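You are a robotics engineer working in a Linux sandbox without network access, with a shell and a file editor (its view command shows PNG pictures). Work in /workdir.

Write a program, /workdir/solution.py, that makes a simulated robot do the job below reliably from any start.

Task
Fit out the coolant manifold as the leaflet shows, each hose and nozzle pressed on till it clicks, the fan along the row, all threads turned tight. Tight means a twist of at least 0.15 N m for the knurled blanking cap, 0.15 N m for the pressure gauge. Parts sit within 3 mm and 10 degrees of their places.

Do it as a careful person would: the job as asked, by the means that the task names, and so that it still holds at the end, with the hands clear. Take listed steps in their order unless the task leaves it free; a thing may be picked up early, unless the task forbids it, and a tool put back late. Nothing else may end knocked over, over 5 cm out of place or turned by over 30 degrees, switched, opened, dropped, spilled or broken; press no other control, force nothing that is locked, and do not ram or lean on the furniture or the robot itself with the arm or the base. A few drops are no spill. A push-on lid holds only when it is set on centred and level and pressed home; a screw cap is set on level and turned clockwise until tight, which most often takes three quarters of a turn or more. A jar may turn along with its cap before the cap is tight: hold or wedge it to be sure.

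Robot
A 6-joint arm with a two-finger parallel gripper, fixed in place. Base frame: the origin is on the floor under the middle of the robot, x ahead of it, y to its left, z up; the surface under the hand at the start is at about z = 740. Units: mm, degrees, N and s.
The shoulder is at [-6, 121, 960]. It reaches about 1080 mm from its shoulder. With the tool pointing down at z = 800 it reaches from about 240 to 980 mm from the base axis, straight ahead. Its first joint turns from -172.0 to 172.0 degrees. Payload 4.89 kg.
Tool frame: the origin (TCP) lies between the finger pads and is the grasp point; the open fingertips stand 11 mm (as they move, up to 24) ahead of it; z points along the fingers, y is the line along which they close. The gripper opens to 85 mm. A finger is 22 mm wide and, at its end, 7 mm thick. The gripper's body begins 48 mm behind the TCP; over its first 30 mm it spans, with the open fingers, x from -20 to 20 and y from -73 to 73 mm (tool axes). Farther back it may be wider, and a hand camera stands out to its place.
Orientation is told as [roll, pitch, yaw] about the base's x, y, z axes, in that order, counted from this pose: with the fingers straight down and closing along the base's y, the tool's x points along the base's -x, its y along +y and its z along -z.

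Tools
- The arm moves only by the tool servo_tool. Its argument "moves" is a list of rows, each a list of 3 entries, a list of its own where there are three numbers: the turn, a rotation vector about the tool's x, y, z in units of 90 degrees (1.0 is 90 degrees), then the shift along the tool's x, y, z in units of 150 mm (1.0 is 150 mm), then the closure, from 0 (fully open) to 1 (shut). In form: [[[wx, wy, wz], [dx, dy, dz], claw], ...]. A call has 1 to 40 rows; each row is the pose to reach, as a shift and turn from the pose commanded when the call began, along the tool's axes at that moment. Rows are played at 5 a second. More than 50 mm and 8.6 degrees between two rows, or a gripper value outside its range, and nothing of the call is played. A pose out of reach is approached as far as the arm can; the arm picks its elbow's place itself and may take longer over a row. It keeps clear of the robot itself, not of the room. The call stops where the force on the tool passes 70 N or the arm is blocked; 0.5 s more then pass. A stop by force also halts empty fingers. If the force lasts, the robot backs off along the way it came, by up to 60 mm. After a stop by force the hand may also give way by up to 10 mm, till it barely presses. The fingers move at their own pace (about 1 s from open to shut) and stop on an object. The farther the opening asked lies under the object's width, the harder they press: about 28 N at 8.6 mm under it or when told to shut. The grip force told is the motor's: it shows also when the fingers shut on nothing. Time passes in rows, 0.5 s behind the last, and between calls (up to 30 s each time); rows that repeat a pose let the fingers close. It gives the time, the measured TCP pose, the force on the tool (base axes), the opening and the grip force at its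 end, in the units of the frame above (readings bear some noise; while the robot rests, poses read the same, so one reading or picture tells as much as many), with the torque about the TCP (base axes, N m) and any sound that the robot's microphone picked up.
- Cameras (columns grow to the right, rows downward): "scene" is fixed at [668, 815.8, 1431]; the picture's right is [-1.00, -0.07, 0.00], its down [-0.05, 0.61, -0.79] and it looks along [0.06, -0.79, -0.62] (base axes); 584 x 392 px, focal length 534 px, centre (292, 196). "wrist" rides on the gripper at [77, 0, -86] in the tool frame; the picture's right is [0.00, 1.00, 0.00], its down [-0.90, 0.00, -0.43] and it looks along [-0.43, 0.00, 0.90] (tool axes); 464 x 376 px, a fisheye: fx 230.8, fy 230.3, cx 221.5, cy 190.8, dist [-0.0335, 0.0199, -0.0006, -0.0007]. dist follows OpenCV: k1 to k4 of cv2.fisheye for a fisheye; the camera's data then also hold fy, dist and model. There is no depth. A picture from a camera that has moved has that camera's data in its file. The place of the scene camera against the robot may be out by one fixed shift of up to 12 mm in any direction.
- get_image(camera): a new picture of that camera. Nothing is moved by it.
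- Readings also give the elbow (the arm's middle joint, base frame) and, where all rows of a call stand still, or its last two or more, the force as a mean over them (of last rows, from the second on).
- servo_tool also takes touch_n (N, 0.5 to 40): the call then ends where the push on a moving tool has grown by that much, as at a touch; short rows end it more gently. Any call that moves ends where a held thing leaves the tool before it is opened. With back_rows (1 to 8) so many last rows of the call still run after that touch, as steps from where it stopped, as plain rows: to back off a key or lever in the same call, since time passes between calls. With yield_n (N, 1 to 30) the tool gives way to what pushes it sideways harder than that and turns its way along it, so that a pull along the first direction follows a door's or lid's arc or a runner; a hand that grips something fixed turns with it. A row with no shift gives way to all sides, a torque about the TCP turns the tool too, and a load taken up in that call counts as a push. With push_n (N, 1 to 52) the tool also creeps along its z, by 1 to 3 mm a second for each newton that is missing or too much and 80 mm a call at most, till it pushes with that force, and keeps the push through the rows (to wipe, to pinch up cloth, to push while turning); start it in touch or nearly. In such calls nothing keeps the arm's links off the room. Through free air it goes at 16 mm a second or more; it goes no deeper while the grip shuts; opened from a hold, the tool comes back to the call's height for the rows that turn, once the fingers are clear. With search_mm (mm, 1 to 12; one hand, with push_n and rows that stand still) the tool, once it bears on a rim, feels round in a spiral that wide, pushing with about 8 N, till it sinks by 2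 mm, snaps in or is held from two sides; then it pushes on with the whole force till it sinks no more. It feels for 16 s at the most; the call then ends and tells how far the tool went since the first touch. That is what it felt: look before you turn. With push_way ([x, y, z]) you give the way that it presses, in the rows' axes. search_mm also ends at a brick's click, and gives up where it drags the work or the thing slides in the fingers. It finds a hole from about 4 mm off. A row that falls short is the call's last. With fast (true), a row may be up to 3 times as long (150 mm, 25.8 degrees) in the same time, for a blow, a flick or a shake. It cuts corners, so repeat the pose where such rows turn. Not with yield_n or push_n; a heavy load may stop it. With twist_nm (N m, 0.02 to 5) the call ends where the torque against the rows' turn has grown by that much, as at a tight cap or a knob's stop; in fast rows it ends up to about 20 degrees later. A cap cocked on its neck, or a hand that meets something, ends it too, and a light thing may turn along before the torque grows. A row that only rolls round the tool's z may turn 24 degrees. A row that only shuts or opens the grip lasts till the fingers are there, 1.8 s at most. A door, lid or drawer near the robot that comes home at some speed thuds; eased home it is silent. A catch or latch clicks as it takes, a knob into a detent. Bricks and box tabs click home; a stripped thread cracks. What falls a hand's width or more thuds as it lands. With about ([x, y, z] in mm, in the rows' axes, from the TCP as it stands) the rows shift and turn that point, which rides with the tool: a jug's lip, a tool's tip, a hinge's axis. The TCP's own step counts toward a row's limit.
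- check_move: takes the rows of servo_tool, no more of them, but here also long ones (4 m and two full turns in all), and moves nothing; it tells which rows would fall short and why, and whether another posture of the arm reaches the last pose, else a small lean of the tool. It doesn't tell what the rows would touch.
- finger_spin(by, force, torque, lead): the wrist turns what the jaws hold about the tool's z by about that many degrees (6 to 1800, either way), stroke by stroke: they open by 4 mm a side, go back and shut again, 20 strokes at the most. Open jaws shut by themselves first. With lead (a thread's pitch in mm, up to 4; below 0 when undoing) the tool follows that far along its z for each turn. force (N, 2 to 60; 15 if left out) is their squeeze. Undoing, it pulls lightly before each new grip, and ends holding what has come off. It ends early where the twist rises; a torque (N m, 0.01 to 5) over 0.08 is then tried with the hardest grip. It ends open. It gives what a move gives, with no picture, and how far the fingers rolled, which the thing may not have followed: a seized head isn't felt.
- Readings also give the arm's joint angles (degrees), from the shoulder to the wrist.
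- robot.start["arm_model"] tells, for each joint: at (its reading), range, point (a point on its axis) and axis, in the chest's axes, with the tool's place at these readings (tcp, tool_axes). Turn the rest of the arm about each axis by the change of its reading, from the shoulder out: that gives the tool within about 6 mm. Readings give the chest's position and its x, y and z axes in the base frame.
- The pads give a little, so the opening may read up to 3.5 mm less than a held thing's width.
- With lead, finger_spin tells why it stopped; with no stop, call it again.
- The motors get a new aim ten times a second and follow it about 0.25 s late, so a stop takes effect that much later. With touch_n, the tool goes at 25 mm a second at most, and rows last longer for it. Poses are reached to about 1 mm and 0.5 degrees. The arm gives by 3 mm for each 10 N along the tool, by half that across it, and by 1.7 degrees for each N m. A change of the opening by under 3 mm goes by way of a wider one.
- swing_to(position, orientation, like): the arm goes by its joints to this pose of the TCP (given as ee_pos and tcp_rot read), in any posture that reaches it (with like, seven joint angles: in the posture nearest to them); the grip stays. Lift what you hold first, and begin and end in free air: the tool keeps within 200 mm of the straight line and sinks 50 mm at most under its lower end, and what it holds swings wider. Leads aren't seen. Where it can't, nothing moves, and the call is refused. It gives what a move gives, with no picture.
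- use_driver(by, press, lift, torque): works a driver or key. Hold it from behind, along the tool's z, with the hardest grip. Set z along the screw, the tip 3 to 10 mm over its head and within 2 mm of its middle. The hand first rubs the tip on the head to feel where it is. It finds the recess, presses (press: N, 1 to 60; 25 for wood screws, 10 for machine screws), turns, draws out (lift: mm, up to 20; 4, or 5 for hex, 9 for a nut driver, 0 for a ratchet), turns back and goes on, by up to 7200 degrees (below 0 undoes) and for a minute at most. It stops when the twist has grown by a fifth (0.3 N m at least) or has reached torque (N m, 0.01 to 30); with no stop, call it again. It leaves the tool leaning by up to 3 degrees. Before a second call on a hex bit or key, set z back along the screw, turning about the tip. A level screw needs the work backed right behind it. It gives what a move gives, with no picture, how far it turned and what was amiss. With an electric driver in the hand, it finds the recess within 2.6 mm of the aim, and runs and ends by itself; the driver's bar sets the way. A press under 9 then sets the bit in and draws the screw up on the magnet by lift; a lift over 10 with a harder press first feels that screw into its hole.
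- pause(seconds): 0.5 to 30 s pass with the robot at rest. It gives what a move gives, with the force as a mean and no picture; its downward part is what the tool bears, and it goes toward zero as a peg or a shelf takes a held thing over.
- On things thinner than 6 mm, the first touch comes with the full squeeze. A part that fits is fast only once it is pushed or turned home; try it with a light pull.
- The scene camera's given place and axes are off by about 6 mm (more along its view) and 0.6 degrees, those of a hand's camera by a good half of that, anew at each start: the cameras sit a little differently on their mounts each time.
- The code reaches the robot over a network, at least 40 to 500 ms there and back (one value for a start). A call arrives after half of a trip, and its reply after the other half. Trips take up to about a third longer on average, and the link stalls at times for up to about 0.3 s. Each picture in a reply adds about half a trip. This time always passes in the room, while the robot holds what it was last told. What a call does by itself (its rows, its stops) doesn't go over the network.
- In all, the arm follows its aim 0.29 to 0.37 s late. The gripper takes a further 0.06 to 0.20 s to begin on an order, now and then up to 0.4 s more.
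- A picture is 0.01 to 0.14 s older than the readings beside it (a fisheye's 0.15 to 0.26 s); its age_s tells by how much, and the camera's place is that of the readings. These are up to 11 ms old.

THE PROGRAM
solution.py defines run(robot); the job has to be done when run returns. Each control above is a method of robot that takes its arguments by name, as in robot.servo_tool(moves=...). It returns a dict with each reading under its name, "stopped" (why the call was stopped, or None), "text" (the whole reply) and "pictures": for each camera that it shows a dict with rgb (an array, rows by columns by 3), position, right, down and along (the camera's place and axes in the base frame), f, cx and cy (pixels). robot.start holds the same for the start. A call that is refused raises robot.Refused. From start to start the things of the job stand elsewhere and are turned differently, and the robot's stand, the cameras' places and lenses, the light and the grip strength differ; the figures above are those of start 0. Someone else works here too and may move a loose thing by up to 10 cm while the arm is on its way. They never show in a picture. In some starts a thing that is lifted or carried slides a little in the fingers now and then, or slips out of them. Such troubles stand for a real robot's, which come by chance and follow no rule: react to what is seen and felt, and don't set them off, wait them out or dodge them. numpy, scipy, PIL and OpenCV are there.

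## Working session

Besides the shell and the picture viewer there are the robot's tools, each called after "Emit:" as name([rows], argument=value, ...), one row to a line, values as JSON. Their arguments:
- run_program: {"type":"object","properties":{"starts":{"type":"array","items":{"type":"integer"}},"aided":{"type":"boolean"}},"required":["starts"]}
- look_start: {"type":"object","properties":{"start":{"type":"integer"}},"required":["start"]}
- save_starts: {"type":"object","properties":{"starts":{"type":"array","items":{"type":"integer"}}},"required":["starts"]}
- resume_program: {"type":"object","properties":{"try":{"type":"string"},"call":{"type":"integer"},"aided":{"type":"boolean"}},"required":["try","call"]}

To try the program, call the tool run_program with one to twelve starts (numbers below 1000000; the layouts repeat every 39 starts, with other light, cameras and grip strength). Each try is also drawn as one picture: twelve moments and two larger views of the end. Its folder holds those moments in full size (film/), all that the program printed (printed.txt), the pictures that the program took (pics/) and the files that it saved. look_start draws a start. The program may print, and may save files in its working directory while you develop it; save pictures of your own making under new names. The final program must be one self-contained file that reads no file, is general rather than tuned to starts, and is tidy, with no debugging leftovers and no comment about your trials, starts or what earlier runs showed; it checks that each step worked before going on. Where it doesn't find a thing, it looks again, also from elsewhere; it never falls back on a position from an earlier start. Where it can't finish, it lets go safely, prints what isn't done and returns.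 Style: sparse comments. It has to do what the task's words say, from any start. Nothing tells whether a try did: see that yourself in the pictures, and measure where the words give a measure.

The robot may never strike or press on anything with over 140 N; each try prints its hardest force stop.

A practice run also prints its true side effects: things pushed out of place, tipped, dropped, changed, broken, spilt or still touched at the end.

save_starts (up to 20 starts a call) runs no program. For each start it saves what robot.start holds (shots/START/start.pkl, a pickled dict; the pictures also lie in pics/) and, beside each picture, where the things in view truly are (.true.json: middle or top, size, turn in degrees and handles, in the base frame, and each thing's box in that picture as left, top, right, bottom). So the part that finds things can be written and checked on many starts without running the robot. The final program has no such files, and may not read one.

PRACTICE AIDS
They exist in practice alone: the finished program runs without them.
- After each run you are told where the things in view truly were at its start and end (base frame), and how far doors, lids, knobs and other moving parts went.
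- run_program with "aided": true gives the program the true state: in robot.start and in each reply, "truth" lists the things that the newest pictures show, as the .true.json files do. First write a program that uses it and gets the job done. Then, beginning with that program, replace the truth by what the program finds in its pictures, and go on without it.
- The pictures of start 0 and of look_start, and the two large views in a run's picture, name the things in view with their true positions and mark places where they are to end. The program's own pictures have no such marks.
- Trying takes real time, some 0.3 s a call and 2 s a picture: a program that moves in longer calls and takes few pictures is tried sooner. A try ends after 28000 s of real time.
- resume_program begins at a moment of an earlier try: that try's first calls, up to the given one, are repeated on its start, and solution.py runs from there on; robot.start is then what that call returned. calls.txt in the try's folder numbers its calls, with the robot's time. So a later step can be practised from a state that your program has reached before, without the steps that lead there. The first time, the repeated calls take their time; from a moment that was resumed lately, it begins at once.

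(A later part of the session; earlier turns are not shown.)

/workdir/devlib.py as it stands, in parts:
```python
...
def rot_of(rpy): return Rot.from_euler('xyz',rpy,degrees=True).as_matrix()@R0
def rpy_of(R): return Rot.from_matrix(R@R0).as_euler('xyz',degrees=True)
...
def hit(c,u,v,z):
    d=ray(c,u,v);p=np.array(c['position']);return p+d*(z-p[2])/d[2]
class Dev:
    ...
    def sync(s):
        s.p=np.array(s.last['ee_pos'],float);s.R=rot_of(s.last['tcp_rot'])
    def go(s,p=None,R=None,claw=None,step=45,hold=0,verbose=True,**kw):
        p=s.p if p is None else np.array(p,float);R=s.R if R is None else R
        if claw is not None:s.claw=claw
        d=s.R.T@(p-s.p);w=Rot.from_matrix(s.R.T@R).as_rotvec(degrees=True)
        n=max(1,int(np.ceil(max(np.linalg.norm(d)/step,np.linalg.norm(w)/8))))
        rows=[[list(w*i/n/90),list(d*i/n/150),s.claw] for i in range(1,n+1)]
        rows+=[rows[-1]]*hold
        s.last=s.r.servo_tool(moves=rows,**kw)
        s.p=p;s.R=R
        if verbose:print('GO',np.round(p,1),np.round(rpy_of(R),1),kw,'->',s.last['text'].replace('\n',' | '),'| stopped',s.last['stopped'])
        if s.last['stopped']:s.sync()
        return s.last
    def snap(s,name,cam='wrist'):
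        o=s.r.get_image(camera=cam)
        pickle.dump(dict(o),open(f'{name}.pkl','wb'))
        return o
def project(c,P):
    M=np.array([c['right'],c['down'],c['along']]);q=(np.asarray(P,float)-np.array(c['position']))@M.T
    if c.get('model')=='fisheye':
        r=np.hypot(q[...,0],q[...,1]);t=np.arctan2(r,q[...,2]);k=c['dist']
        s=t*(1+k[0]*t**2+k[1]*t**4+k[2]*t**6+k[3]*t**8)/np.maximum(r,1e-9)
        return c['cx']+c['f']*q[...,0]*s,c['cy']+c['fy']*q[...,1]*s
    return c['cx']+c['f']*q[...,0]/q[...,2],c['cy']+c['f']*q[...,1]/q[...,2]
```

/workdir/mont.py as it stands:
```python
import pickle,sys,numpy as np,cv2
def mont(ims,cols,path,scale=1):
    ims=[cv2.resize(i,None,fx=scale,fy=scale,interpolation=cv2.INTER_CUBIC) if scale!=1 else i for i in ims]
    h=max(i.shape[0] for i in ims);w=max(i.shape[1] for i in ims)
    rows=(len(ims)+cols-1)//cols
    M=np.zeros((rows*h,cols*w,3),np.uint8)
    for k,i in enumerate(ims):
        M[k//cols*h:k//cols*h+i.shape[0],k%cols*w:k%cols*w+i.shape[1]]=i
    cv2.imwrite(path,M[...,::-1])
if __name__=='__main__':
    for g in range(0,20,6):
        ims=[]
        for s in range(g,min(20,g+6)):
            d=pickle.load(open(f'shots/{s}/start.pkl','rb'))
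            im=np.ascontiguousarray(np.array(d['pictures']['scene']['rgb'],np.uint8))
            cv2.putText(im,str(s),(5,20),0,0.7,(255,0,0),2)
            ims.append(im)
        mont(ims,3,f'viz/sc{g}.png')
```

Emit:
run_program(starts=[0], aided=true)

```text
start 0: the program ran to its end; ended at 88 s after 65 calls; force stops 0; side effects: none; picture: runs/006_start0/film.png
truly, at the start (base frame, mm): three-link hose middle [919.0, 86.0, 770.0], turned -97.0 degrees; wide nozzle middle [661.0, 20.0, 755.0], turned -51.0 degrees; five-link hose middle [785.0, 219.0, 798.0], turned -112.0 degrees; fan nozzle middle [982.0, -47.0, 760.0], turned -7.0 degrees; two-link hose middle [874.0, 353.0, 762.0], turned 68.0 degrees; fine nozzle middle [915.0, -102.0, 762.0], turned -5.0 degrees; four-link hose middle [625.0, 119.0, 778.0], turned -140.0 degrees; bell nozzle middle [908.0, -192.0, 756.0], turned -160.0 degrees; knurled blanking cap middle [694.0, -39.0, 747.0], turned 149.0 degrees; knurled blanking cap middle [620.0, -195.0, 747.0], turned 155.0 degrees; pressure gauge middle [718.0, -154.0, 754.0], turned -107.0 degrees; hose holder middle [769.0, 258.0, 751.0], turned -112.0 degrees
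truly, at the end (base frame, mm): three-link hose middle [919.0, 86.0, 770.0], turned -97.0 degrees; wide nozzle middle [661.0, 20.0, 755.0], turned -51.0 degrees; five-link hose middle [785.0, 219.0, 798.0], turned -112.0 degrees; fan nozzle middle [982.0, -47.0, 760.0], turned -7.0 degrees; two-link hose middle [874.0, 353.0, 762.0], turned 68.0 degrees; fine nozzle middle [915.0, -102.0, 762.0], turned -5.0 degrees; four-link hose middle [625.0, 119.0, 778.0], turned -140.0 degrees; bell nozzle middle [908.0, -192.0, 756.0], turned -160.0 degrees; knurled blanking cap middle [694.0, -39.0, 747.0], turned 149.0 degrees; knurled blanking cap middle [620.0, -195.0, 747.0], turned 155.0 degrees; pressure gauge middle [718.0, -154.0, 754.0], turned -107.0 degrees; hose holder middle [769.0, 258.0, 751.0], turned -112.0 degrees
```

```bash
cd /workdir; python3 - <<'E'
from devlib import *
from mont import mont
L=lambda n:pickle.load(open(f'runs/006_start0/{n}.pkl','rb'))
mont([np.array(L(n)['pictures']['wrist']['rgb'],np.uint8) for n in ('top0','man0','man1','man2','man7','man8')],3,'viz/a.png',1.3)
T=json.load(open('shots/0/pics/000_scene.true.json'))['things']
ims=[]
for i,t in enumerate(T):
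    if 'holder' in t['name']:continue
    c=L(f'part{i}')['pictures']['wrist']
    u,v=project(c,t['centre']);im=cv2.getRectSubPix(np.array(c['rgb'],np.uint8),(90,130),(float(u),float(v)))[::-1,::-1]
    ims.append(im)
mont(ims,6,'viz/b.png',3.2)
E
```

```text
(no output)
```

View /workdir/viz/a.png

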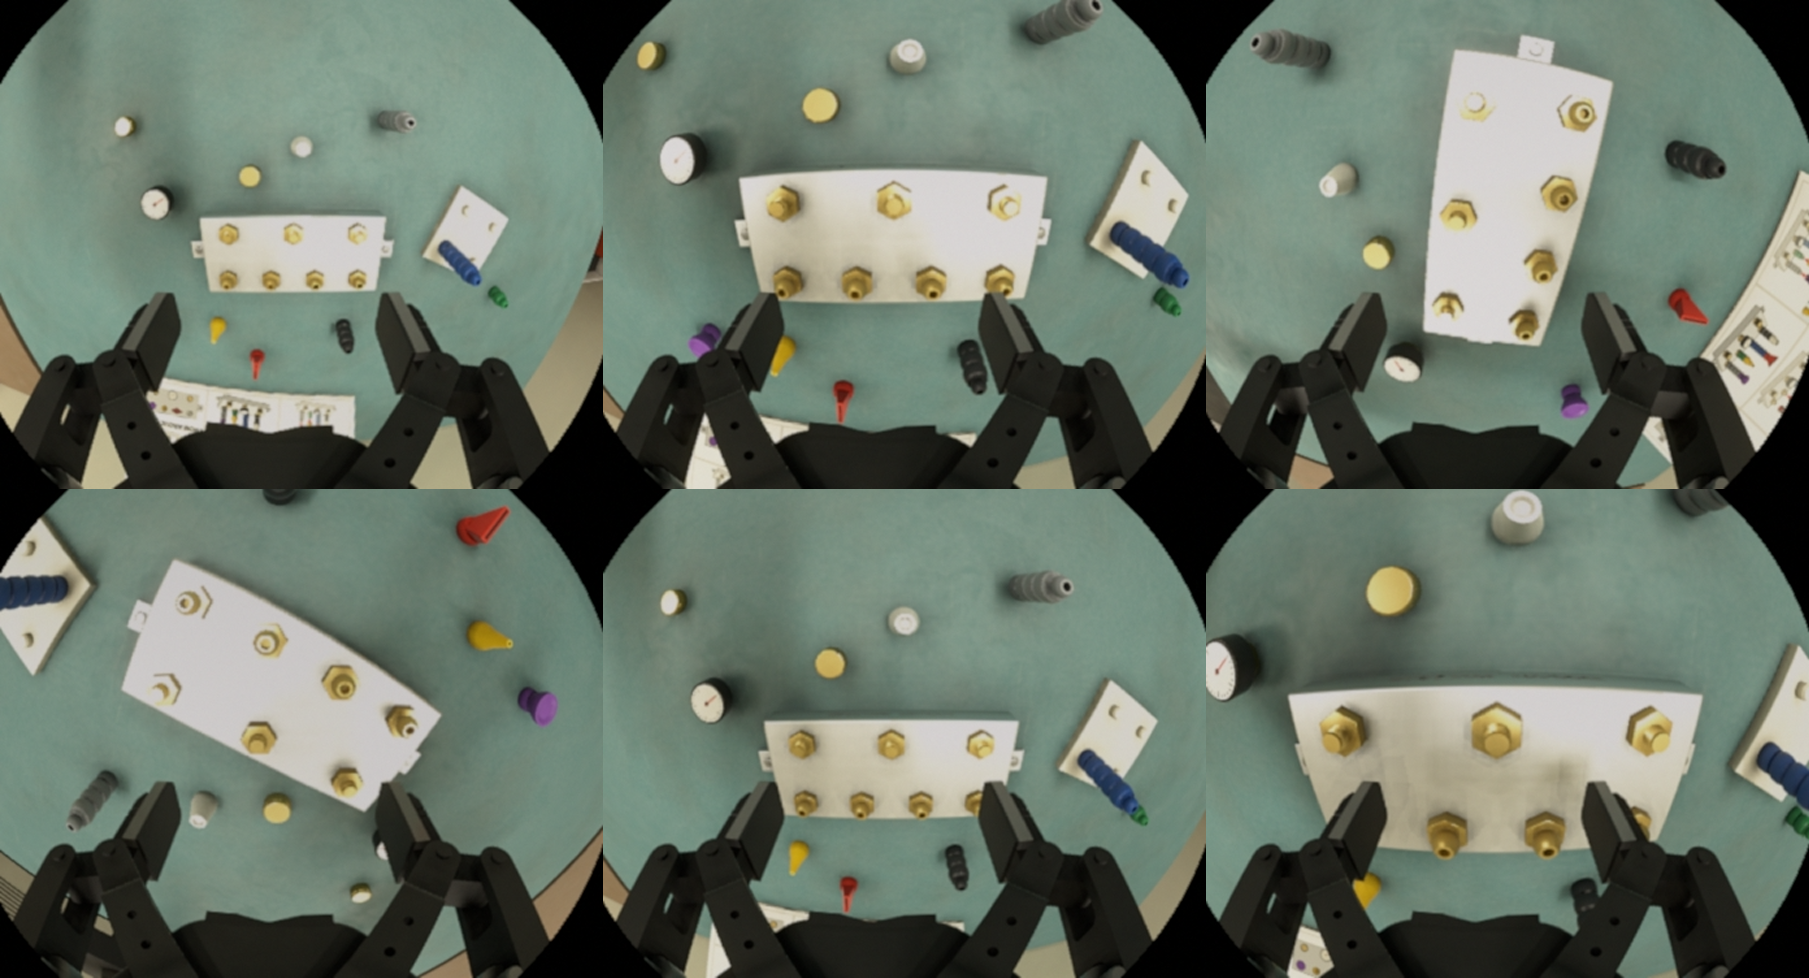

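View /workdir/viz/b.png

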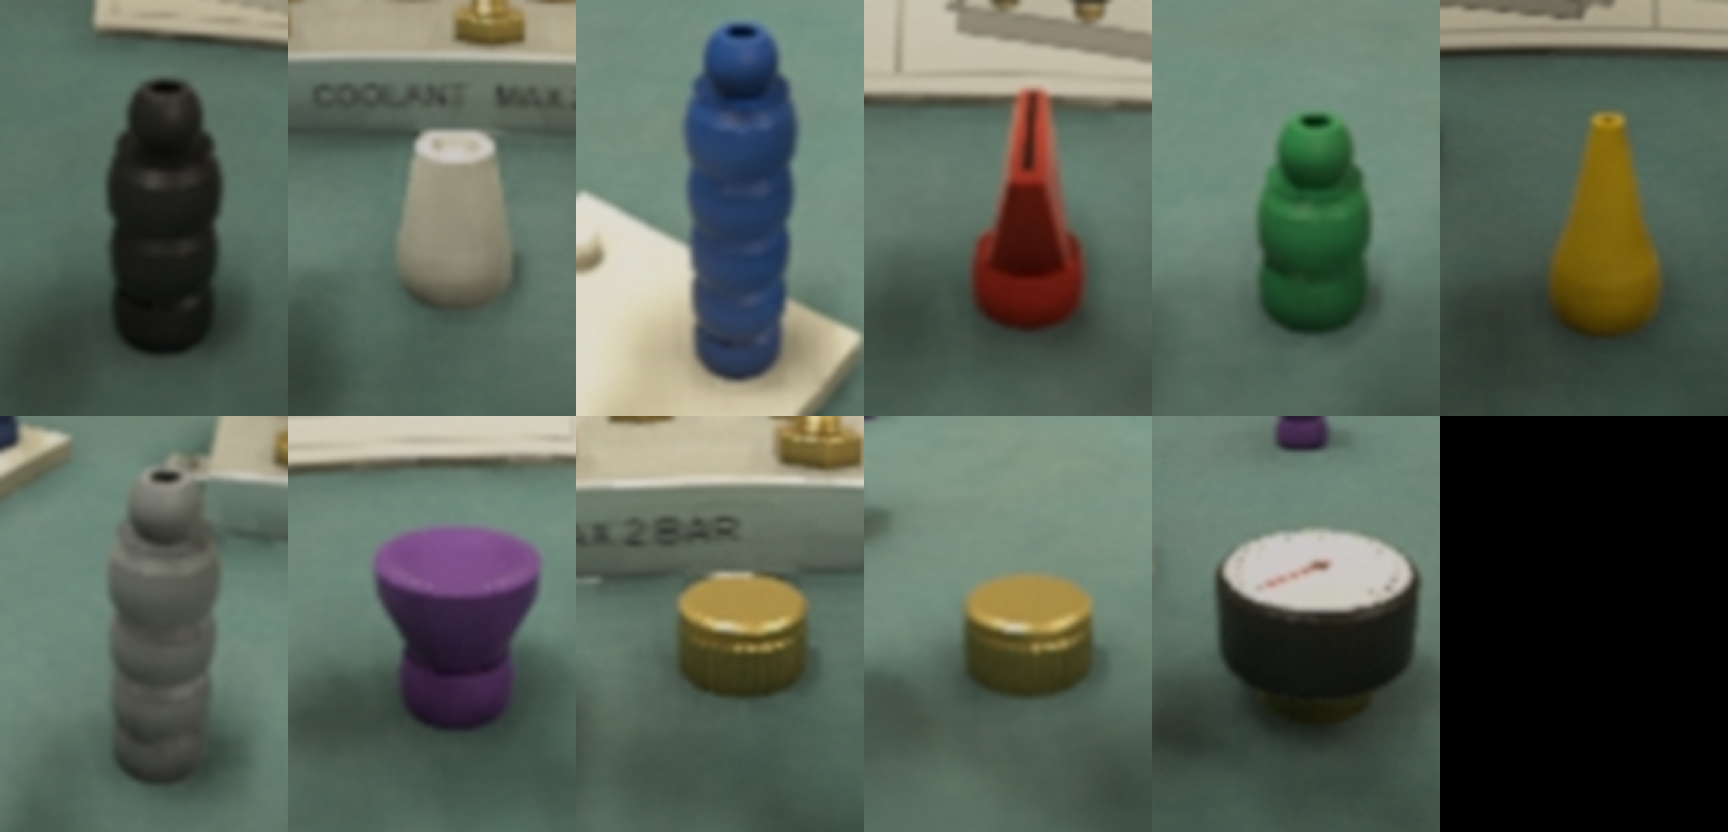

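```bash
cd /workdir; python3 - <<'E'
from devlib import *
from mont import mont
L=lambda n:pickle.load(open(f'runs/006_start0/{n}.pkl','rb'))
ims=[]
for n,pts in (('man8',[(746,4),(746,80),(810,31),(810,-23)]),('man2',[(746,4),(746,-72),(810,31),(810,-77)]),('part1',[(746,4),(746,80),(810,31),(810,-23)])):
    c=L(n)['pictures']['wrist']
    for x,y in pts:
        u,v=project(c,[x,y,778]);ims.append(cv2.getRectSubPix(np.array(c['rgb'],np.uint8),(56,56),(float(u),float(v)))[::-1,::-1])
mont(ims,4,'viz/a.png',6)
E
```

```text
(no output)
```

View /workdir/viz/a.png

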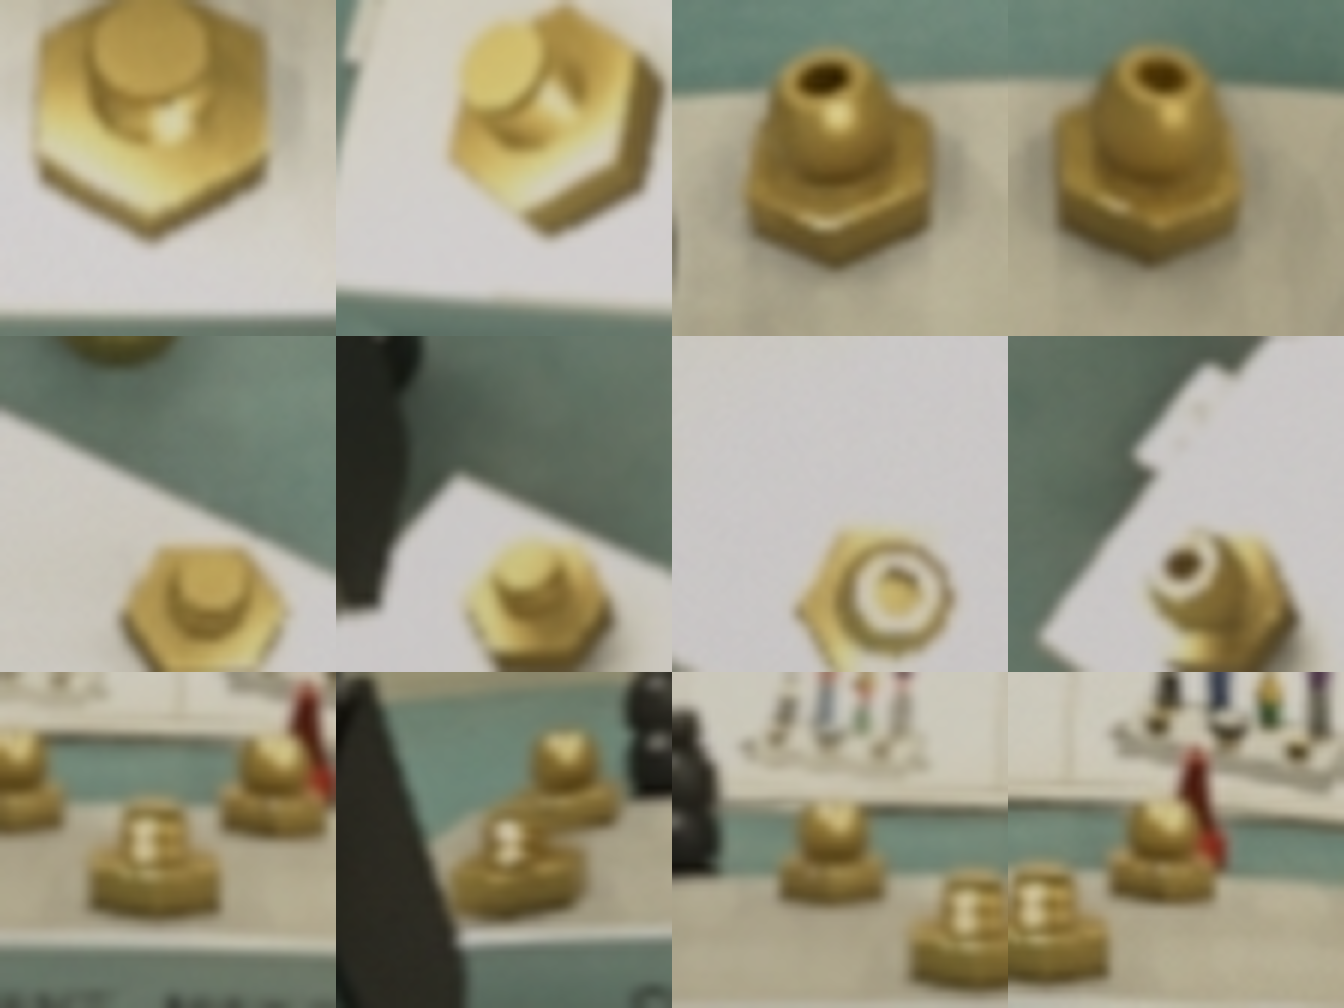

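```bash
cd /workdir; cat > fit0.py <<'E'
from devlib import *
from scipy.optimize import least_squares
from mont import mont
class View:
    def __init__(s,o):
        c=o['pictures']['wrist'];s.c=c;s.im=np.array(c['rgb'],np.uint8);s.f=s.im.astype('f4')
        s.M0=np.array([c['right'],c['down'],c['along']]).T;s.M0=Rot.from_matrix(s.M0).as_matrix();s.p0=np.array(c['position']);s.set(np.zeros(9));s.o=o
    def set(s,h):
        s.M=s.M0@Rot.from_rotvec(h[:3],degrees=True).as_matrix();s.p=s.p0+s.M0@h[3:6];s.h=h
    def proj(s,P):
        q=(P-s.p)@s.M;c=s.c
        r=np.hypot(q[...,0],q[...,1]);t=np.arctan2(r,q[...,2]);k=c['dist']
        m=t*(1+k[0]*t**2+k[1]*t**4+k[2]*t**6+k[3]*t**8)/np.maximum(r,1e-9)*(1+s.h[6]/100)
        return np.stack([c['cx']+s.h[7]+c['f']*q[...,0]*m,c['cy']+s.h[8]+c['fy']*q[...,1]*m],-1)
def rings(prof,n=32,ph=0):
    a=np.arange(n)*2*np.pi/n+ph
    return np.concatenate([np.stack([r*np.cos(a),r*np.sin(a),np.full(n,h*1.)],1) for r,h in prof])
def contour(v,pieces,step=2.0):
    allp=np.concatenate(pieces);c=allp.mean(0);z=(c-v.p)/np.linalg.norm(c-v.p)
    x=np.cross(z,v.M[:,1]);x/=np.linalg.norm(x);B=np.array([x,np.cross(z,x),z])
    def flat(P):
        q=(P-v.p)@B.T;return (230*q[:,:2]/q[:,2:]).astype('f4')
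    Q=[flat(P) for P in pieces];H=[cv2.convexHull(q,returnPoints=False)[:,0] for q in Q]
    off=np.cumsum([0]+[len(p) for p in pieces]);out=[]
    for k,(q,h) in enumerate(zip(Q,H)):
        h2=np.roll(h,-1);l=np.linalg.norm(q[h2]-q[h],axis=1);cum=np.r_[0,np.cumsum(l)]
        s=np.arange(step/2,cum[-1],step);i=np.searchsorted(cum,s)-1;t=(s-cum[i])/l[i]
        pts=q[h[i]]*(1-t[:,None])+q[h2[i]]*t[:,None]
        for j in range(len(s)):
            if all(cv2.pointPolygonTest(Q[m][H[m]],tuple(map(float,pts[j])),True)<-0.05 for m in range(len(Q)) if m!=k):
                out.append((off[k]+h[i[j]],off[k]+h2[i[j]],t[j]))
    out=np.array(out);return out[:,0].astype(int),out[:,1].astype(int),out[:,2]
def edge(v,uv,n,L):
    s=np.arange(-L-1,L+1.01,.25);G=uv[:,None]+s[None,:,None]*n[:,None]
    col=cv2.remap(v.f,G[...,0].astype('f4'),G[...,1].astype('f4'),cv2.INTER_CUBIC)
    y=col.mean(-1,keepdims=True);col=np.concatenate([y*.5,(col-y)],-1)
    g=np.linalg.norm(col[:,8:]-col[:,:-8],axis=-1);s=s[4:-4]
    i=np.clip(np.argmax(g*np.exp(-.5*(s/L)**2),1),1,len(s)-2);r=np.arange(len(i))
    for _ in range(3): i=np.clip(i+(g[r,i+1]>g[r,i])*1-(g[r,i-1]>g[r,i])*1,1,len(s)-2)
    a,b,c=g[r,i-1],g[r,i],g[r,i+1];d=np.clip(.5*(a-c)/np.minimum(a-2*b+c,-1e-6),-1,1)
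    return s[i]+d*.25,b,(b>=a)&(b>=c)
def free(uv):
    return (uv[:,0]>5)&(uv[:,0]<458)&(uv[:,1]>5)&(np.hypot(uv[:,0]-221.5,uv[:,1]-190.8)<225)&((uv[:,1]<220)|((np.abs(uv[:,0]-214)<72)&(uv[:,1]<300)))
def solve(views,build,par,frees,Ls=(5,4,3,2,2),prior={},use=None,verbose=True):
    par=dict(par);HE=['h%d'%i for i in range(9)]
    for L in Ls:
        for v in views:v.set(np.array([par[k] for k in HE]))
        objs=build(par);obs=[]
        for vi,v in enumerate(views):
            for name,pieces in objs.items():
                if use and not use(vi,name):continue
                P=np.concatenate(pieces)
                if not free(v.proj(P[::3])).any() or np.linalg.norm(P.mean(0)-v.p)>400:continue
                i,j,t=contour(v,pieces);X=P[i]+(P[j]-P[i])*t[:,None];uv=v.proj(X)
                e=P[j]-P[i];tg=v.proj(X+e/np.linalg.norm(e,axis=1)[:,None]*.05)-uv;tg/=np.linalg.norm(tg,axis=1)[:,None];n=np.stack([tg[:,1],-tg[:,0]],1)
                ok=free(uv);d,g,pk=edge(v,uv,n,L);ok&=pk&(g>6)
                if ok.sum()>3:obs.append((v,name,i[ok],j[ok],t[ok],n[ok],(uv+d[:,None]*n)[ok]))
        def res(x):
            q=dict(par);q.update(zip(frees,x))
            for v in views:v.set(np.array([q[k] for k in HE]))
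            O={k:np.concatenate(p) for k,p in build(q).items()}
            return np.concatenate([((v.proj(O[nm][i]+(O[nm][j]-O[nm][i])*t[:,None])-e)*n).sum(1) for v,nm,i,j,t,n,e in obs]+[[(q[k]-m)/s*.3 for k,(m,s) in prior.items()]])
        r=least_squares(res,[par[k] for k in frees],loss='cauchy',f_scale=max(.3,L/6),max_nfev=8,x_scale='jac')
        par.update(zip(frees,r.x));e=res(r.x)
        if verbose:print(L,len(e),'mad',np.median(np.abs(e)).round(3))
    return par,obs
def draw(v,objs,S=3):
    im=cv2.resize(v.im,None,fx=S,fy=S,interpolation=cv2.INTER_CUBIC)
    for name,pieces in objs.items():
        P=np.concatenate(pieces)
        if ((P-v.p)@v.M[:,2]).min()<10:continue
        i,j,t=contour(v,pieces,1.5);uv=v.proj(P[i]+(P[j]-P[i])*t[:,None])
        for u in ((uv+.5)*S-.5).round().astype(int):
            if 0<=u[0]<im.shape[1] and 0<=u[1]<im.shape[0]:im[u[1],u[0]]=(255,0,255)
    return im
def ball(r,h,top):
    a=np.linspace(-1.0,np.arcsin(min(1,(top-h)/r)),9);return [(r*np.cos(x),h+r*np.sin(x)) for x in a]
if __name__=='__main__':
    L=lambda n:pickle.load(open(f'runs/006_start0/{n}.pkl','rb'))
    views=[View(L(f'man{i}')) for i in range(9)]+[View(L('part1')),View(L('part8'))]
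    def build(q):
        Rm=Rot.from_euler('z',q['yaw'],degrees=True).as_matrix();o=np.array([q['x'],q['y'],q['H']])
        W=lambda P:P@Rm.T+o
        objs={'top':[W(np.array([[a*q['W']/2,b*q['L']/2,0] for a in(-1,1) for b in(-1,1)]))]}
        for k in range(3):
            c=np.array([q['fx'],(1-k)*q['fp'],0])
            objs[f'f{k}']=[W(c+rings([(q['hr'],0),(q['hr'],q['hh'])],6)),W(c+rings([(q['sr'],q['hh']),(q['sr'],q['sh'])]))]
        for k in range(4):
            c=np.array([q['bx'],(1.5-k)*q['bp'],0])
            objs[f'b{k}']=[W(c+rings([(q['hr'],0),(q['hr'],q['hh'])],6)),W(c+rings(ball(q['br'],q['bh'],q['bh']+q['br']*.9)))]
        return objs
    par=dict(x=778,y=4,yaw=0,H=765,W=102,L=227,fx=-32,fp=76,bx=32,bp=54,hr=13,hh=7,sr=6,sh=16,br=8,bh=14,**{f'h{i}':0 for i in range(9)})
    par,obs=solve(views[:9],build,par,['x','y','yaw','H','W','L']+[f'h{i}' for i in range(6)],Ls=(12,8,4,2),use=lambda v,n:n=='top',prior={f'h{i}':(0,.1) for i in range(6)})
    print({k:round(float(v),2) for k,v in par.items()})
    par,obs=solve(views,build,par,[k for k in par if k not in('h6','h7','h8')],Ls=(5,4,3,2,2))
    print({k:round(float(v),2) for k,v in par.items()})
    pickle.dump(par,open('par0.pkl','wb'))
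    mont([draw(views[i],build(par),2)[100:600,100:800] for i in (0,2,8,9)],2,'viz/a.png')
    par,obs=solve(views,build,par,list(par),Ls=(2,2))
    print({k:round(float(v),2) for k,v in par.items()})
    for v in views:
        R=rot_of(v.o['tcp_rot']);print(np.round(R.T@(v.p0-v.o['ee_pos']),2),np.round(Rot.from_matrix(R.T@v.M0).as_euler('xyz',degrees=True),2),v.o['ee_pos'],v.c['age_s'])
E
time python3 fit0.py
```

```text
12 2329 mad 1.67
8 2136 mad 0.695
4 2001 mad 0.231
2 1933 mad 0.195
{'x': 782.46, 'y': 5.28, 'yaw': -0.24, 'H': 697.53, 'W': 103.68, 'L': 219.64, 'fx': -32.0, 'fp': 76.0, 'bx': 32.0, 'bp': 54.0, 'hr': 13.0, 'hh': 7.0, 'sr': 6.0, 'sh': 16.0, 'br': 8.0, 'bh': 14.0, 'h0': -0.38, 'h1': 0.02, 'h2': 0.46, 'h3': -0.45, 'h4': -34.81, 'h5': 57.51, 'h6': 0.0, 'h7': 0.0, 'h8': 0.0}
5 4097 mad 0.264
4 3932 mad 0.245
3 3805 mad 0.228
2 3605 mad 0.206
2 3577 mad 0.203
{'x': 782.39, 'y': 5.29, 'yaw': -0.17, 'H': 693.12, 'W': 103.26, 'L': 218.93, 'fx': -31.84, 'fp': 75.41, 'bx': 30.63, 'bp': 54.38, 'hr': 12.36, 'hh': 7.75, 'sr': 4.73, 'sh': 17.14, 'br': 7.02, 'bh': 15.52, 'h0': -0.3, 'h1': -0.08, 'h2': 0.38, 'h3': -0.06, 'h4': -36.46, 'h5': 62.08, 'h6': 0.0, 'h7': 0.0, 'h8': 0.0}
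2 3571 mad 0.192
2 3575 mad 0.193
{'x': 782.38, 'y': 5.32, 'yaw': -0.15, 'H': 692.92, 'W': 103.07, 'L': 218.53, 'fx': -31.76, 'fp': 75.32, 'bx': 30.61, 'bp': 54.27, 'hr': 12.35, 'hh': 7.78, 'sr': 4.6, 'sh': 17.37, 'br': 7.0, 'bh': 15.55, 'h0': -0.16, 'h1': 0.54, 'h2': 0.38, 'h3': -0.03, 'h4': -36.48, 'h5': 61.78, 'h6': 0.37, 'h7': 2.45, 'h8': -0.5}Traceback (most recent call last):
  File "/workdir/fit0.py", line 102, in <module>
    R=rot_of(v.o['tcp_rot']);print(np.round(R.T@(v.p0-v.o['ee_pos']),2),np.round(Rot.from_matrix(R.T@v.M0).as_euler('xyz',degrees=True),2),v.o['ee_pos'],v.c['age_s'])
             ~~~^^^^^^^^^^^
KeyError: 'tcp_rot'

real	0m4.577s
user	0m8.158s
sys	0m0.108s
```

View /workdir/viz/a.png

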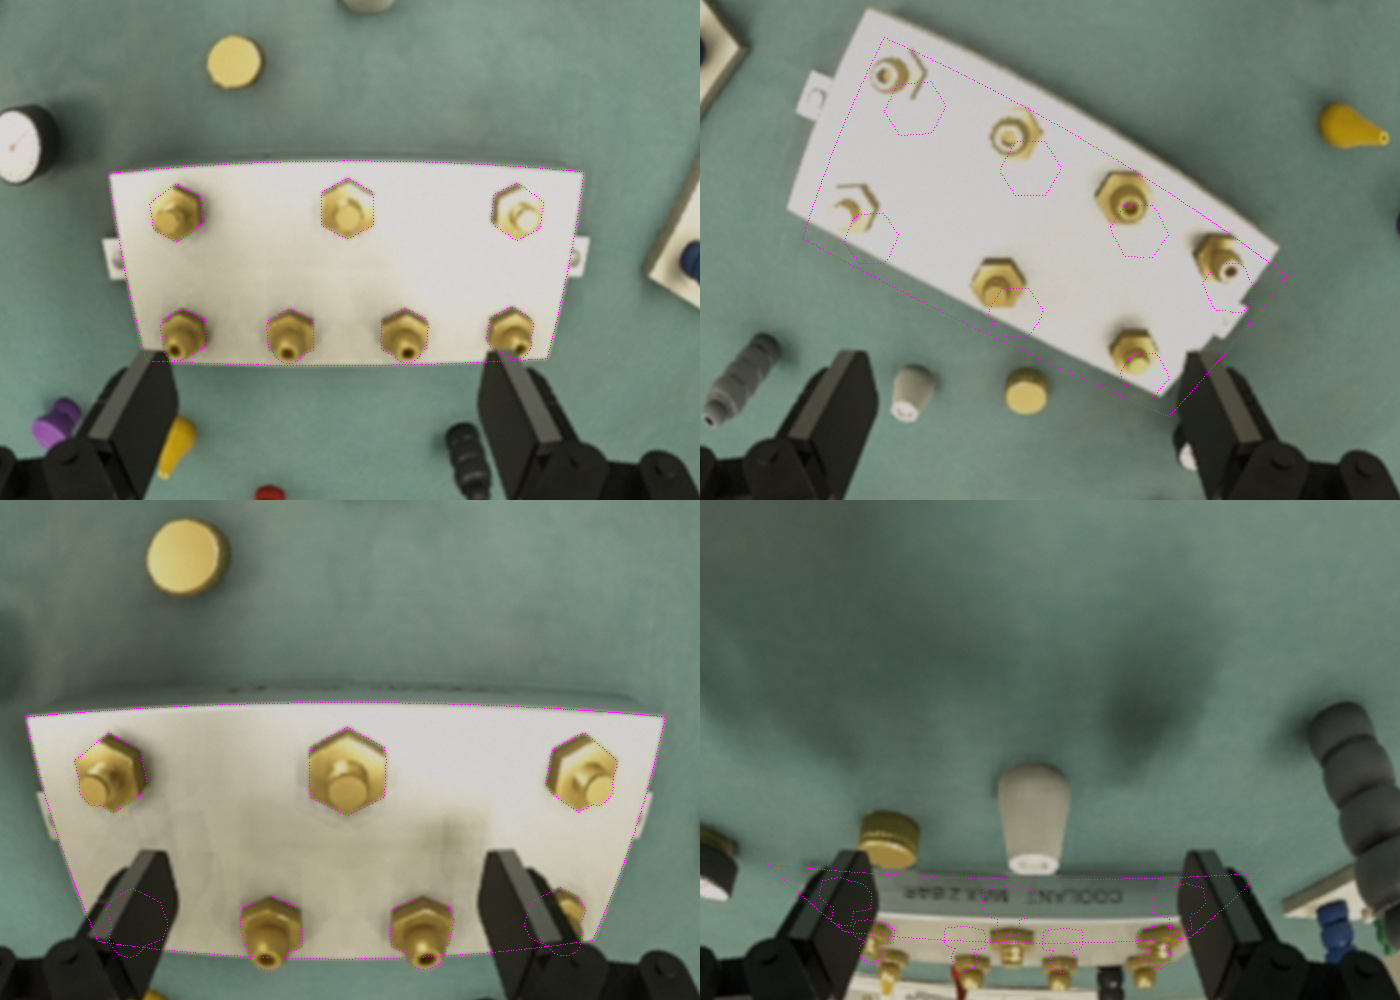

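```bash
cd /workdir; python3 - <<'E'
import re
s=open('fit0.py').read()
s=s.replace("""    par,obs=solve(views[:9],build,par,['x','y','yaw','H','W','L']+[f'h{i}' for i in range(6)],Ls=(12,8,4,2),use=lambda v,n:n=='top',prior={f'h{i}':(0,.1) for i in range(6)})
""","""    par.update(W=103.3,L=219,fx=-31.8,fp=75.3,bx=30.6,bp=54.3,hr=12.4,hh=7.8,sr=4.7,sh=17,br=7,bh=15.5)
    par,obs=solve(views[:9],build,par,['x','y','yaw','H','h3','h4'],Ls=(20,16,12,8,4),use=lambda v,n:n=='top',prior={f'h{i}':(0,.1) for i in range(6)})
    print({k:round(float(v),2) for k,v in par.items()})
    par,obs=solve(views[:9],build,par,['x','y','yaw','H','W','L']+[f'h{i}' for i in range(5)],Ls=(4,2),use=lambda v,n:n=='top')
""")
s=s[:s.index("    for v in views:\n        R=rot_of")]
open('fit0.py','w').write(s)
E
time python3 fit0.py
```

```text
20 2821 mad 0.854
16 2855 mad 0.308
12 2885 mad 0.279
8 2828 mad 0.273
4 2852 mad 0.265
{'x': 789.25, 'y': 10.93, 'yaw': 0.25, 'H': 764.73, 'W': 103.3, 'L': 219.0, 'fx': -31.8, 'fp': 75.3, 'bx': 30.6, 'bp': 54.3, 'hr': 12.4, 'hh': 7.8, 'sr': 4.7, 'sh': 17.0, 'br': 7.0, 'bh': 15.5, 'h0': 0.0, 'h1': 0.0, 'h2': 0.0, 'h3': 5.47, 'h4': 1.67, 'h5': 0.0, 'h6': 0.0, 'h7': 0.0, 'h8': 0.0}
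4 2843 mad 0.197
2 2838 mad 0.182
{'x': 789.21, 'y': 10.87, 'yaw': -0.01, 'H': 765.22, 'W': 102.87, 'L': 218.86, 'fx': -31.8, 'fp': 75.3, 'bx': 30.6, 'bp': 54.3, 'hr': 12.4, 'hh': 7.8, 'sr': 4.7, 'sh': 17.0, 'br': 7.0, 'bh': 15.5, 'h0': -0.11, 'h1': -0.11, 'h2': 0.21, 'h3': 5.82, 'h4': 1.52, 'h5': 0.0, 'h6': 0.0, 'h7': 0.0, 'h8': 0.0}
5 5596 mad 0.221
4 5523 mad 0.216
3 5476 mad 0.209
2 5450 mad 0.205
2 5454 mad 0.204
{'x': 789.14, 'y': 10.93, 'yaw': 0.0, 'H': 767.27, 'W': 102.76, 'L': 218.51, 'fx': -31.85, 'fp': 75.16, 'bx': 30.23, 'bp': 54.12, 'hr': 12.25, 'hh': 8.04, 'sr': 4.74, 'sh': 17.4, 'br': 7.53, 'bh': 14.32, 'h0': -0.11, 'h1': -0.04, 'h2': 0.22, 'h3': 5.45, 'h4': 2.31, 'h5': -1.54, 'h6': 0.0, 'h7': 0.0, 'h8': 0.0}
2 5449 mad 0.198
2 5453 mad 0.199
{'x': 789.14, 'y': 10.94, 'yaw': 0.02, 'H': 767.38, 'W': 102.79, 'L': 218.62, 'fx': -31.86, 'fp': 75.19, 'bx': 30.24, 'bp': 54.14, 'hr': 12.26, 'hh': 8.0, 'sr': 4.76, 'sh': 17.39, 'br': 7.53, 'bh': 14.35, 'h0': 0.14, 'h1': 0.1, 'h2': 0.21, 'h3': 5.46, 'h4': 2.28, 'h5': -1.6, 'h6': -0.05, 'h7': 0.51, 'h8': -1.05}
real	0m4.422s
user	0m7.773s
sys	0m0.088s
```

View /workdir/viz/a.png

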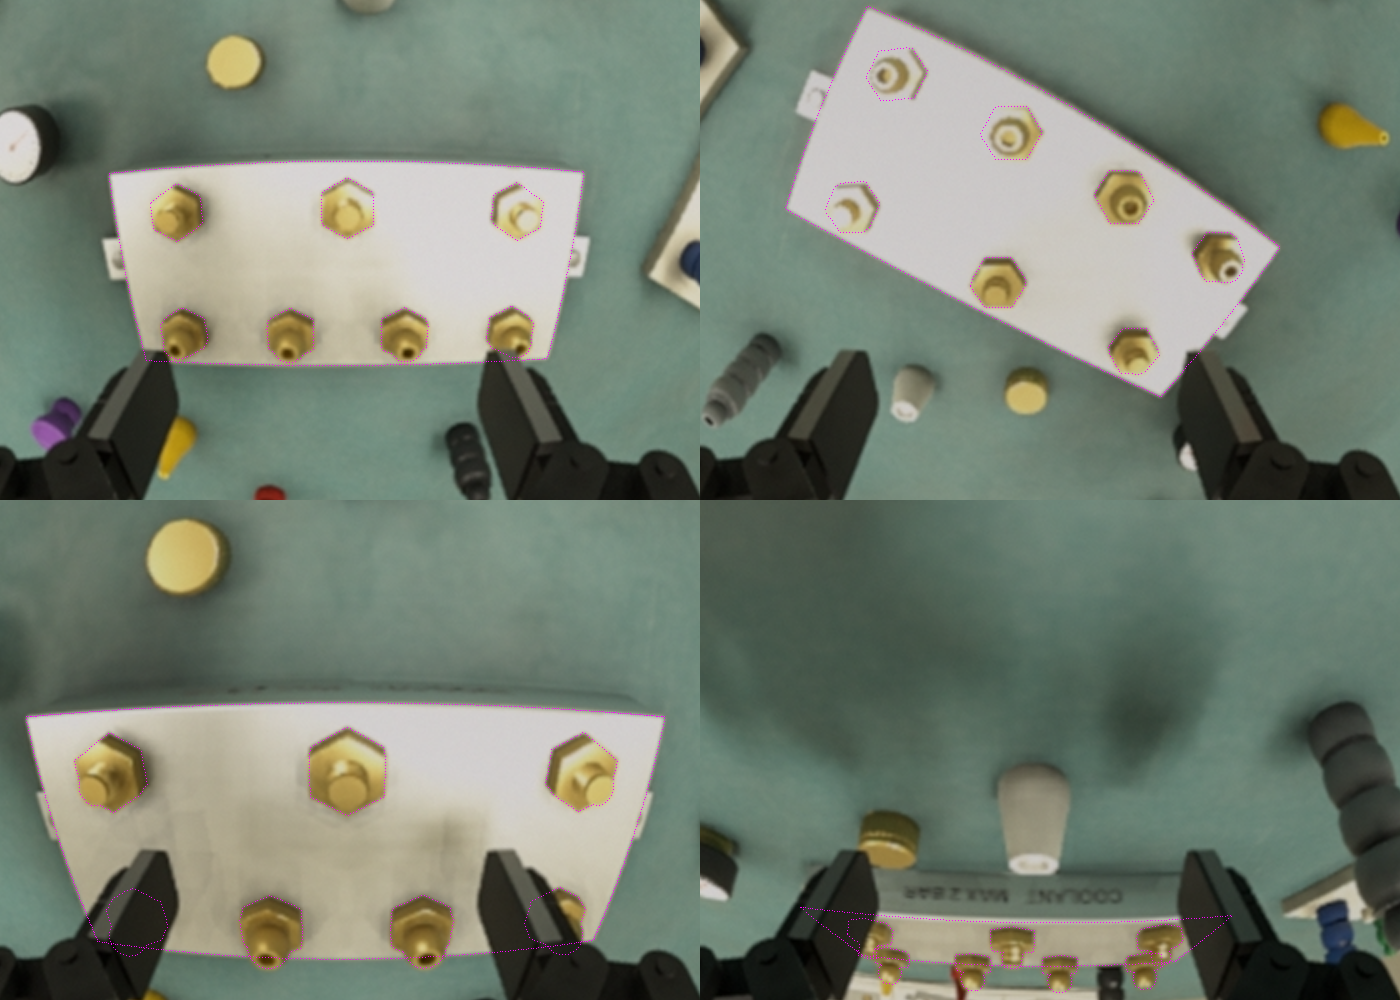

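```bash
cd /workdir; python3 - <<'E'
s=open('devlib.py').read()
s=s.replace("""        if verbose:print('GO',np.round(p,1),np.round(rpy_of(R),1),kw,'->',s.last['text'].replace('\\n',' | '),'| stopped',s.last['stopped'])
""","""        if verbose:print('GO',np.round(p,1),np.round(rpy_of(R),1),kw,'->',brief(s.last))
""")
s+='''
def brief(o):
    return ' | '.join(l for l in o['text'].split('\\n') if not l.startswith(('chest','elbow','joint')))+' || '+str(o['stopped'])
'''
open('devlib.py','w').write(s)
E
cat > body.py <<'E'
def run(robot):
    d=Dev(robot)
    T={}
    for t in robot.start['truth']:T.setdefault(t['name'].split()[0],[]).append(t)
    M=np.array([789.14,10.93,767.3])
    def pick(t,tip,yaw,w):
        c=t['centre'];R=rot_of([0,0,yaw]);z=t['foot_top_z'][0]+tip+24
        d.go([c[0],c[1],900],R,claw=1-(w+25)/85,verbose=False)
        d.go([c[0],c[1],z],hold=2)
        d.go(claw=1)
        d.go([c[0],c[1],900],verbose=False)
    def screw(t,tip,w,y,name):
        pick(t,tip,0,w)
        P=M+[-32,y,0]
        d.go([P[0],P[1],900],verbose=False)
        d.go([P[0],P[1],P[2]+17.4+tip+24+6],hold=2);d.snap(name+'_a')
        d.go([P[0],P[1],P[2]+8+tip+24-2],step=2,touch_n=4)
        d.go(hold=3,push_n=6)
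        d.sync();d.snap(name+'_b')
        for i in range(3):
            o=robot.finger_spin(by=720,force=20,torque=0.25,lead=1.0);d.last=o;d.sync();print('SPIN',brief(o),[k for k in o])
            if o['stopped']:break
        d.claw=1-(w+20)/85
        d.go(hold=2);o=d.snap(name+'_c');print([(t['name'],t['centre'],t['yaw'],t['tilt'],t['foot_top_z']) for t in o['truth'] if t['centre'][2]>770])
        d.go([P[0],P[1],900],verbose=False)
    screw(T['pressure'][0],12,40,0,'g')
    screw(T['knurled'][0],3,25,75,'c')
    def press(t,tip,P,name,yaw=0):
        pick(t,tip,yaw,24)
        d.go([P[0],P[1],P[2]+tip+24+50],rot_of([0,0,90]),verbose=False)
        d.go([P[0],P[1],P[2]+tip+24+14],hold=2);d.snap(name+'_a')
        d.go([P[0],P[1],P[2]+tip+24-10],step=2,touch_n=4)
        d.sync()
        for i in range(14):
            o=d.go(d.p-[0,0,1.5],hold=2)
            if 'click' in o['text'] or o['force'][2]>50:break
        d.snap(name+'_b')
        d.go(d.p+[0,0,1.5*i*.7],hold=2)
        d.go(claw=.5);o=d.snap(name+'_c');print([(t['name'],t['centre'],t['yaw'],t['tilt'],t['foot_top_z']) for t in o['truth'] if t['centre'][2]>770])
        d.go([P[0],P[1],930],verbose=False)
    press(T['three-link'][0],22,M+[30,81,14.3],'h')
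    press(T['wide'][0],3,M+[30,81,14.3+48],'n')
E
cat devlib.py body.py > solution.py
```

```text
(no output)
```

Emit:
run_program(starts=[0], aided=true)

```text
start 0: the program ran to its end; ended at 199 s after 83 calls; force stops 0; side effects: none; picture: runs/007_start0/film.png
truly, at the start (base frame, mm): three-link hose middle [919.0, 86.0, 770.0], turned -97.0 degrees; wide nozzle middle [661.0, 20.0, 755.0], turned -51.0 degrees; five-link hose middle [785.0, 219.0, 798.0], turned -112.0 degrees; fan nozzle middle [982.0, -47.0, 760.0], turned -7.0 degrees; two-link hose middle [874.0, 353.0, 762.0], turned 68.0 degrees; fine nozzle middle [915.0, -102.0, 762.0], turned -5.0 degrees; four-link hose middle [625.0, 119.0, 778.0], turned -140.0 degrees; bell nozzle middle [908.0, -192.0, 756.0], turned -160.0 degrees; knurled blanking cap middle [694.0, -39.0, 747.0], turned 149.0 degrees; knurled blanking cap middle [620.0, -195.0, 747.0], turned 155.0 degrees; pressure gauge middle [718.0, -154.0, 754.0], turned -107.0 degrees; hose holder middle [769.0, 258.0, 751.0], turned -112.0 degrees
truly, at the end (base frame, mm): three-link hose middle [820.0, 91.0, 804.0], turned -8.0 degrees; wide nozzle middle [820.0, 91.0, 838.0], turned 40.0 degrees; five-link hose middle [785.0, 219.0, 798.0], turned -112.0 degrees; fan nozzle middle [982.0, -47.0, 760.0], turned -7.0 degrees; two-link hose middle [874.0, 353.0, 762.0], turned 68.0 degrees; fine nozzle middle [915.0, -102.0, 762.0], turned -5.0 degrees; four-link hose middle [625.0, 119.0, 778.0], turned -140.0 degrees; bell nozzle middle [908.0, -192.0, 756.0], turned -160.0 degrees; knurled blanking cap middle [758.0, 85.0, 782.0], turned 148.0 degrees; knurled blanking cap middle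 [620.0, -195.0, 747.0], turned 155.0 degrees; pressure gauge middle [817.0, -169.0, 754.0], turned -106.0 degrees; hose holder middle [769.0, 258.0, 751.0], turned -112.0 degrees; leaflet middle [1176.0, -89.0, 873.0], turned -97.0 degrees
.  90.1] {} -> clock: 188.3 | ee_pos: [819.9, 90.7, 851.9] | tcp_rot: [0.0, 0.1, 90.0] | force: [-0.2, -2.3, 13.6] | mean force: [0.09, -2.66, 13.38] | ft_torque: [-0.08, 0.02, -0.02] | gripper_width: 23.7 | grip_force: 28.2 | heard: snap || None
GO [819.9  91.2 842.7] [ 0.3  0.  90.1] {} -> clock: 189.6 | ee_pos: [819.9, 90.4, 850.8] | tcp_rot: [0.0, 0.1, 90.0] | force: [0.1, -3.3, 14.7] | mean force: [-0.52, -2.66, 14.68] | ft_torque: [-0.01, 0.04, -0.03] | gripper_width: 23.7 | grip_force: 28.1 || None
GO [819.9  91.2 841.2] [ 0.3  0.  90.1] {} -> clock: 190.9 | ee_pos: [819.9, 90.3, 850.3] | tcp_rot: [0.0, 0.1, 90.0] | force: [-1.7, -1.9, 16.1] | mean force: [-0.98, -2.54, 15.78] | ft_torque: [-0.06, 0.01, -0.03] | gripper_width: 23.7 | grip_force: 27.7 || None
GO [819.9  91.2 839.7] [ 0.3  0.  90.1] {} -> clock: 192.2 | ee_pos: [820.2, 90.5, 849.4] | tcp_rot: [0.0, 0.1, 90.0] | force: [-1.4, -2.2, 17.6] | mean force: [-1.35, -2.06, 16.91] | ft_torque: [-0.03, 0.04, -0.01] | gripper_width: 23.7 | grip_force: 28.0 || None
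GO [819.9  91.2 838.2] [ 0.3  0.  90.1] {} -> clock: 193.5 | ee_pos: [820.2, 90.8, 848.2] | tcp_rot: [0.0, 0.2, 90.0] | force: [-1.5, -3.4, 16.9] | mean force: [-1.13, -3.78, 16.62] | ft_torque: [-0.1, 0.05, 0.0] | gripper_width: 23.7 | grip_force: 27.5 || None
GO [819.9  91.2 836.7] [ 0.3  0.  90.1] {} -> clock: 194.8 | ee_pos: [820.2, 91.0, 846.7] | tcp_rot: [0.0, 0.1, 90.0] | force: [-1.5, -2.3, 17.1] | mean force: [-1.29, -2.56, 16.99] | ft_torque: [-0.05, 0.05, -0.03] | gripper_width: 23.7 | grip_force: 27.9 || None
GO [819.9  91.2 850.4] [ 0.3  0.  90.1] {} -> clock: 196.2 | ee_pos: [820.1, 91.1, 846.8] | tcp_rot: [0.3, 0.2, 90.0] | force: [6.1, -5.1, -7.4] | mean force: [4.99, -4.67, -7.5] | ft_torque: [-0.04, -0.1, -0.03] | gripper_width: 23.7 | grip_force: 28.1 || None
GO [819.9  91.2 850.4] [ 0.3  0.  90.1] {} -> clock: 197.9 | ee_pos: [820.2, 91.0, 846.8] | tcp_rot: [0.3, 0.2, 90.0] | force: [0.5, 0.7, -0.3] | mean force: [-0.02, -0.15, 0.24] | ft_torque: [0.0, 0.02, -0.03] | gripper_width: 42.3 | grip_force: 0.0 || None
[('three-link hose', [820.0, 91.0, 804.0], -8.0, 0, [774.0, 834.0]), ('wide nozzle', [820.0, 91.0, 838.0], 40.0, 0, [822.0, 853.0]), ('five-link hose', [785.0, 219.0, 798.0], -112.0, 0, [752.0, 844.0]), ('four-link hose', [625.0, 119.0, 778.0], -140.0, 0, [740.0, 816.0]), ('knurled blanking cap', [758.0, 85.0, 782.0], 148.0, 0, [774.0, 789.0]), ('leaflet', [1176.0, -89.0, 873.0], -97.0, 0, [740.0, 1005.0])]
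```

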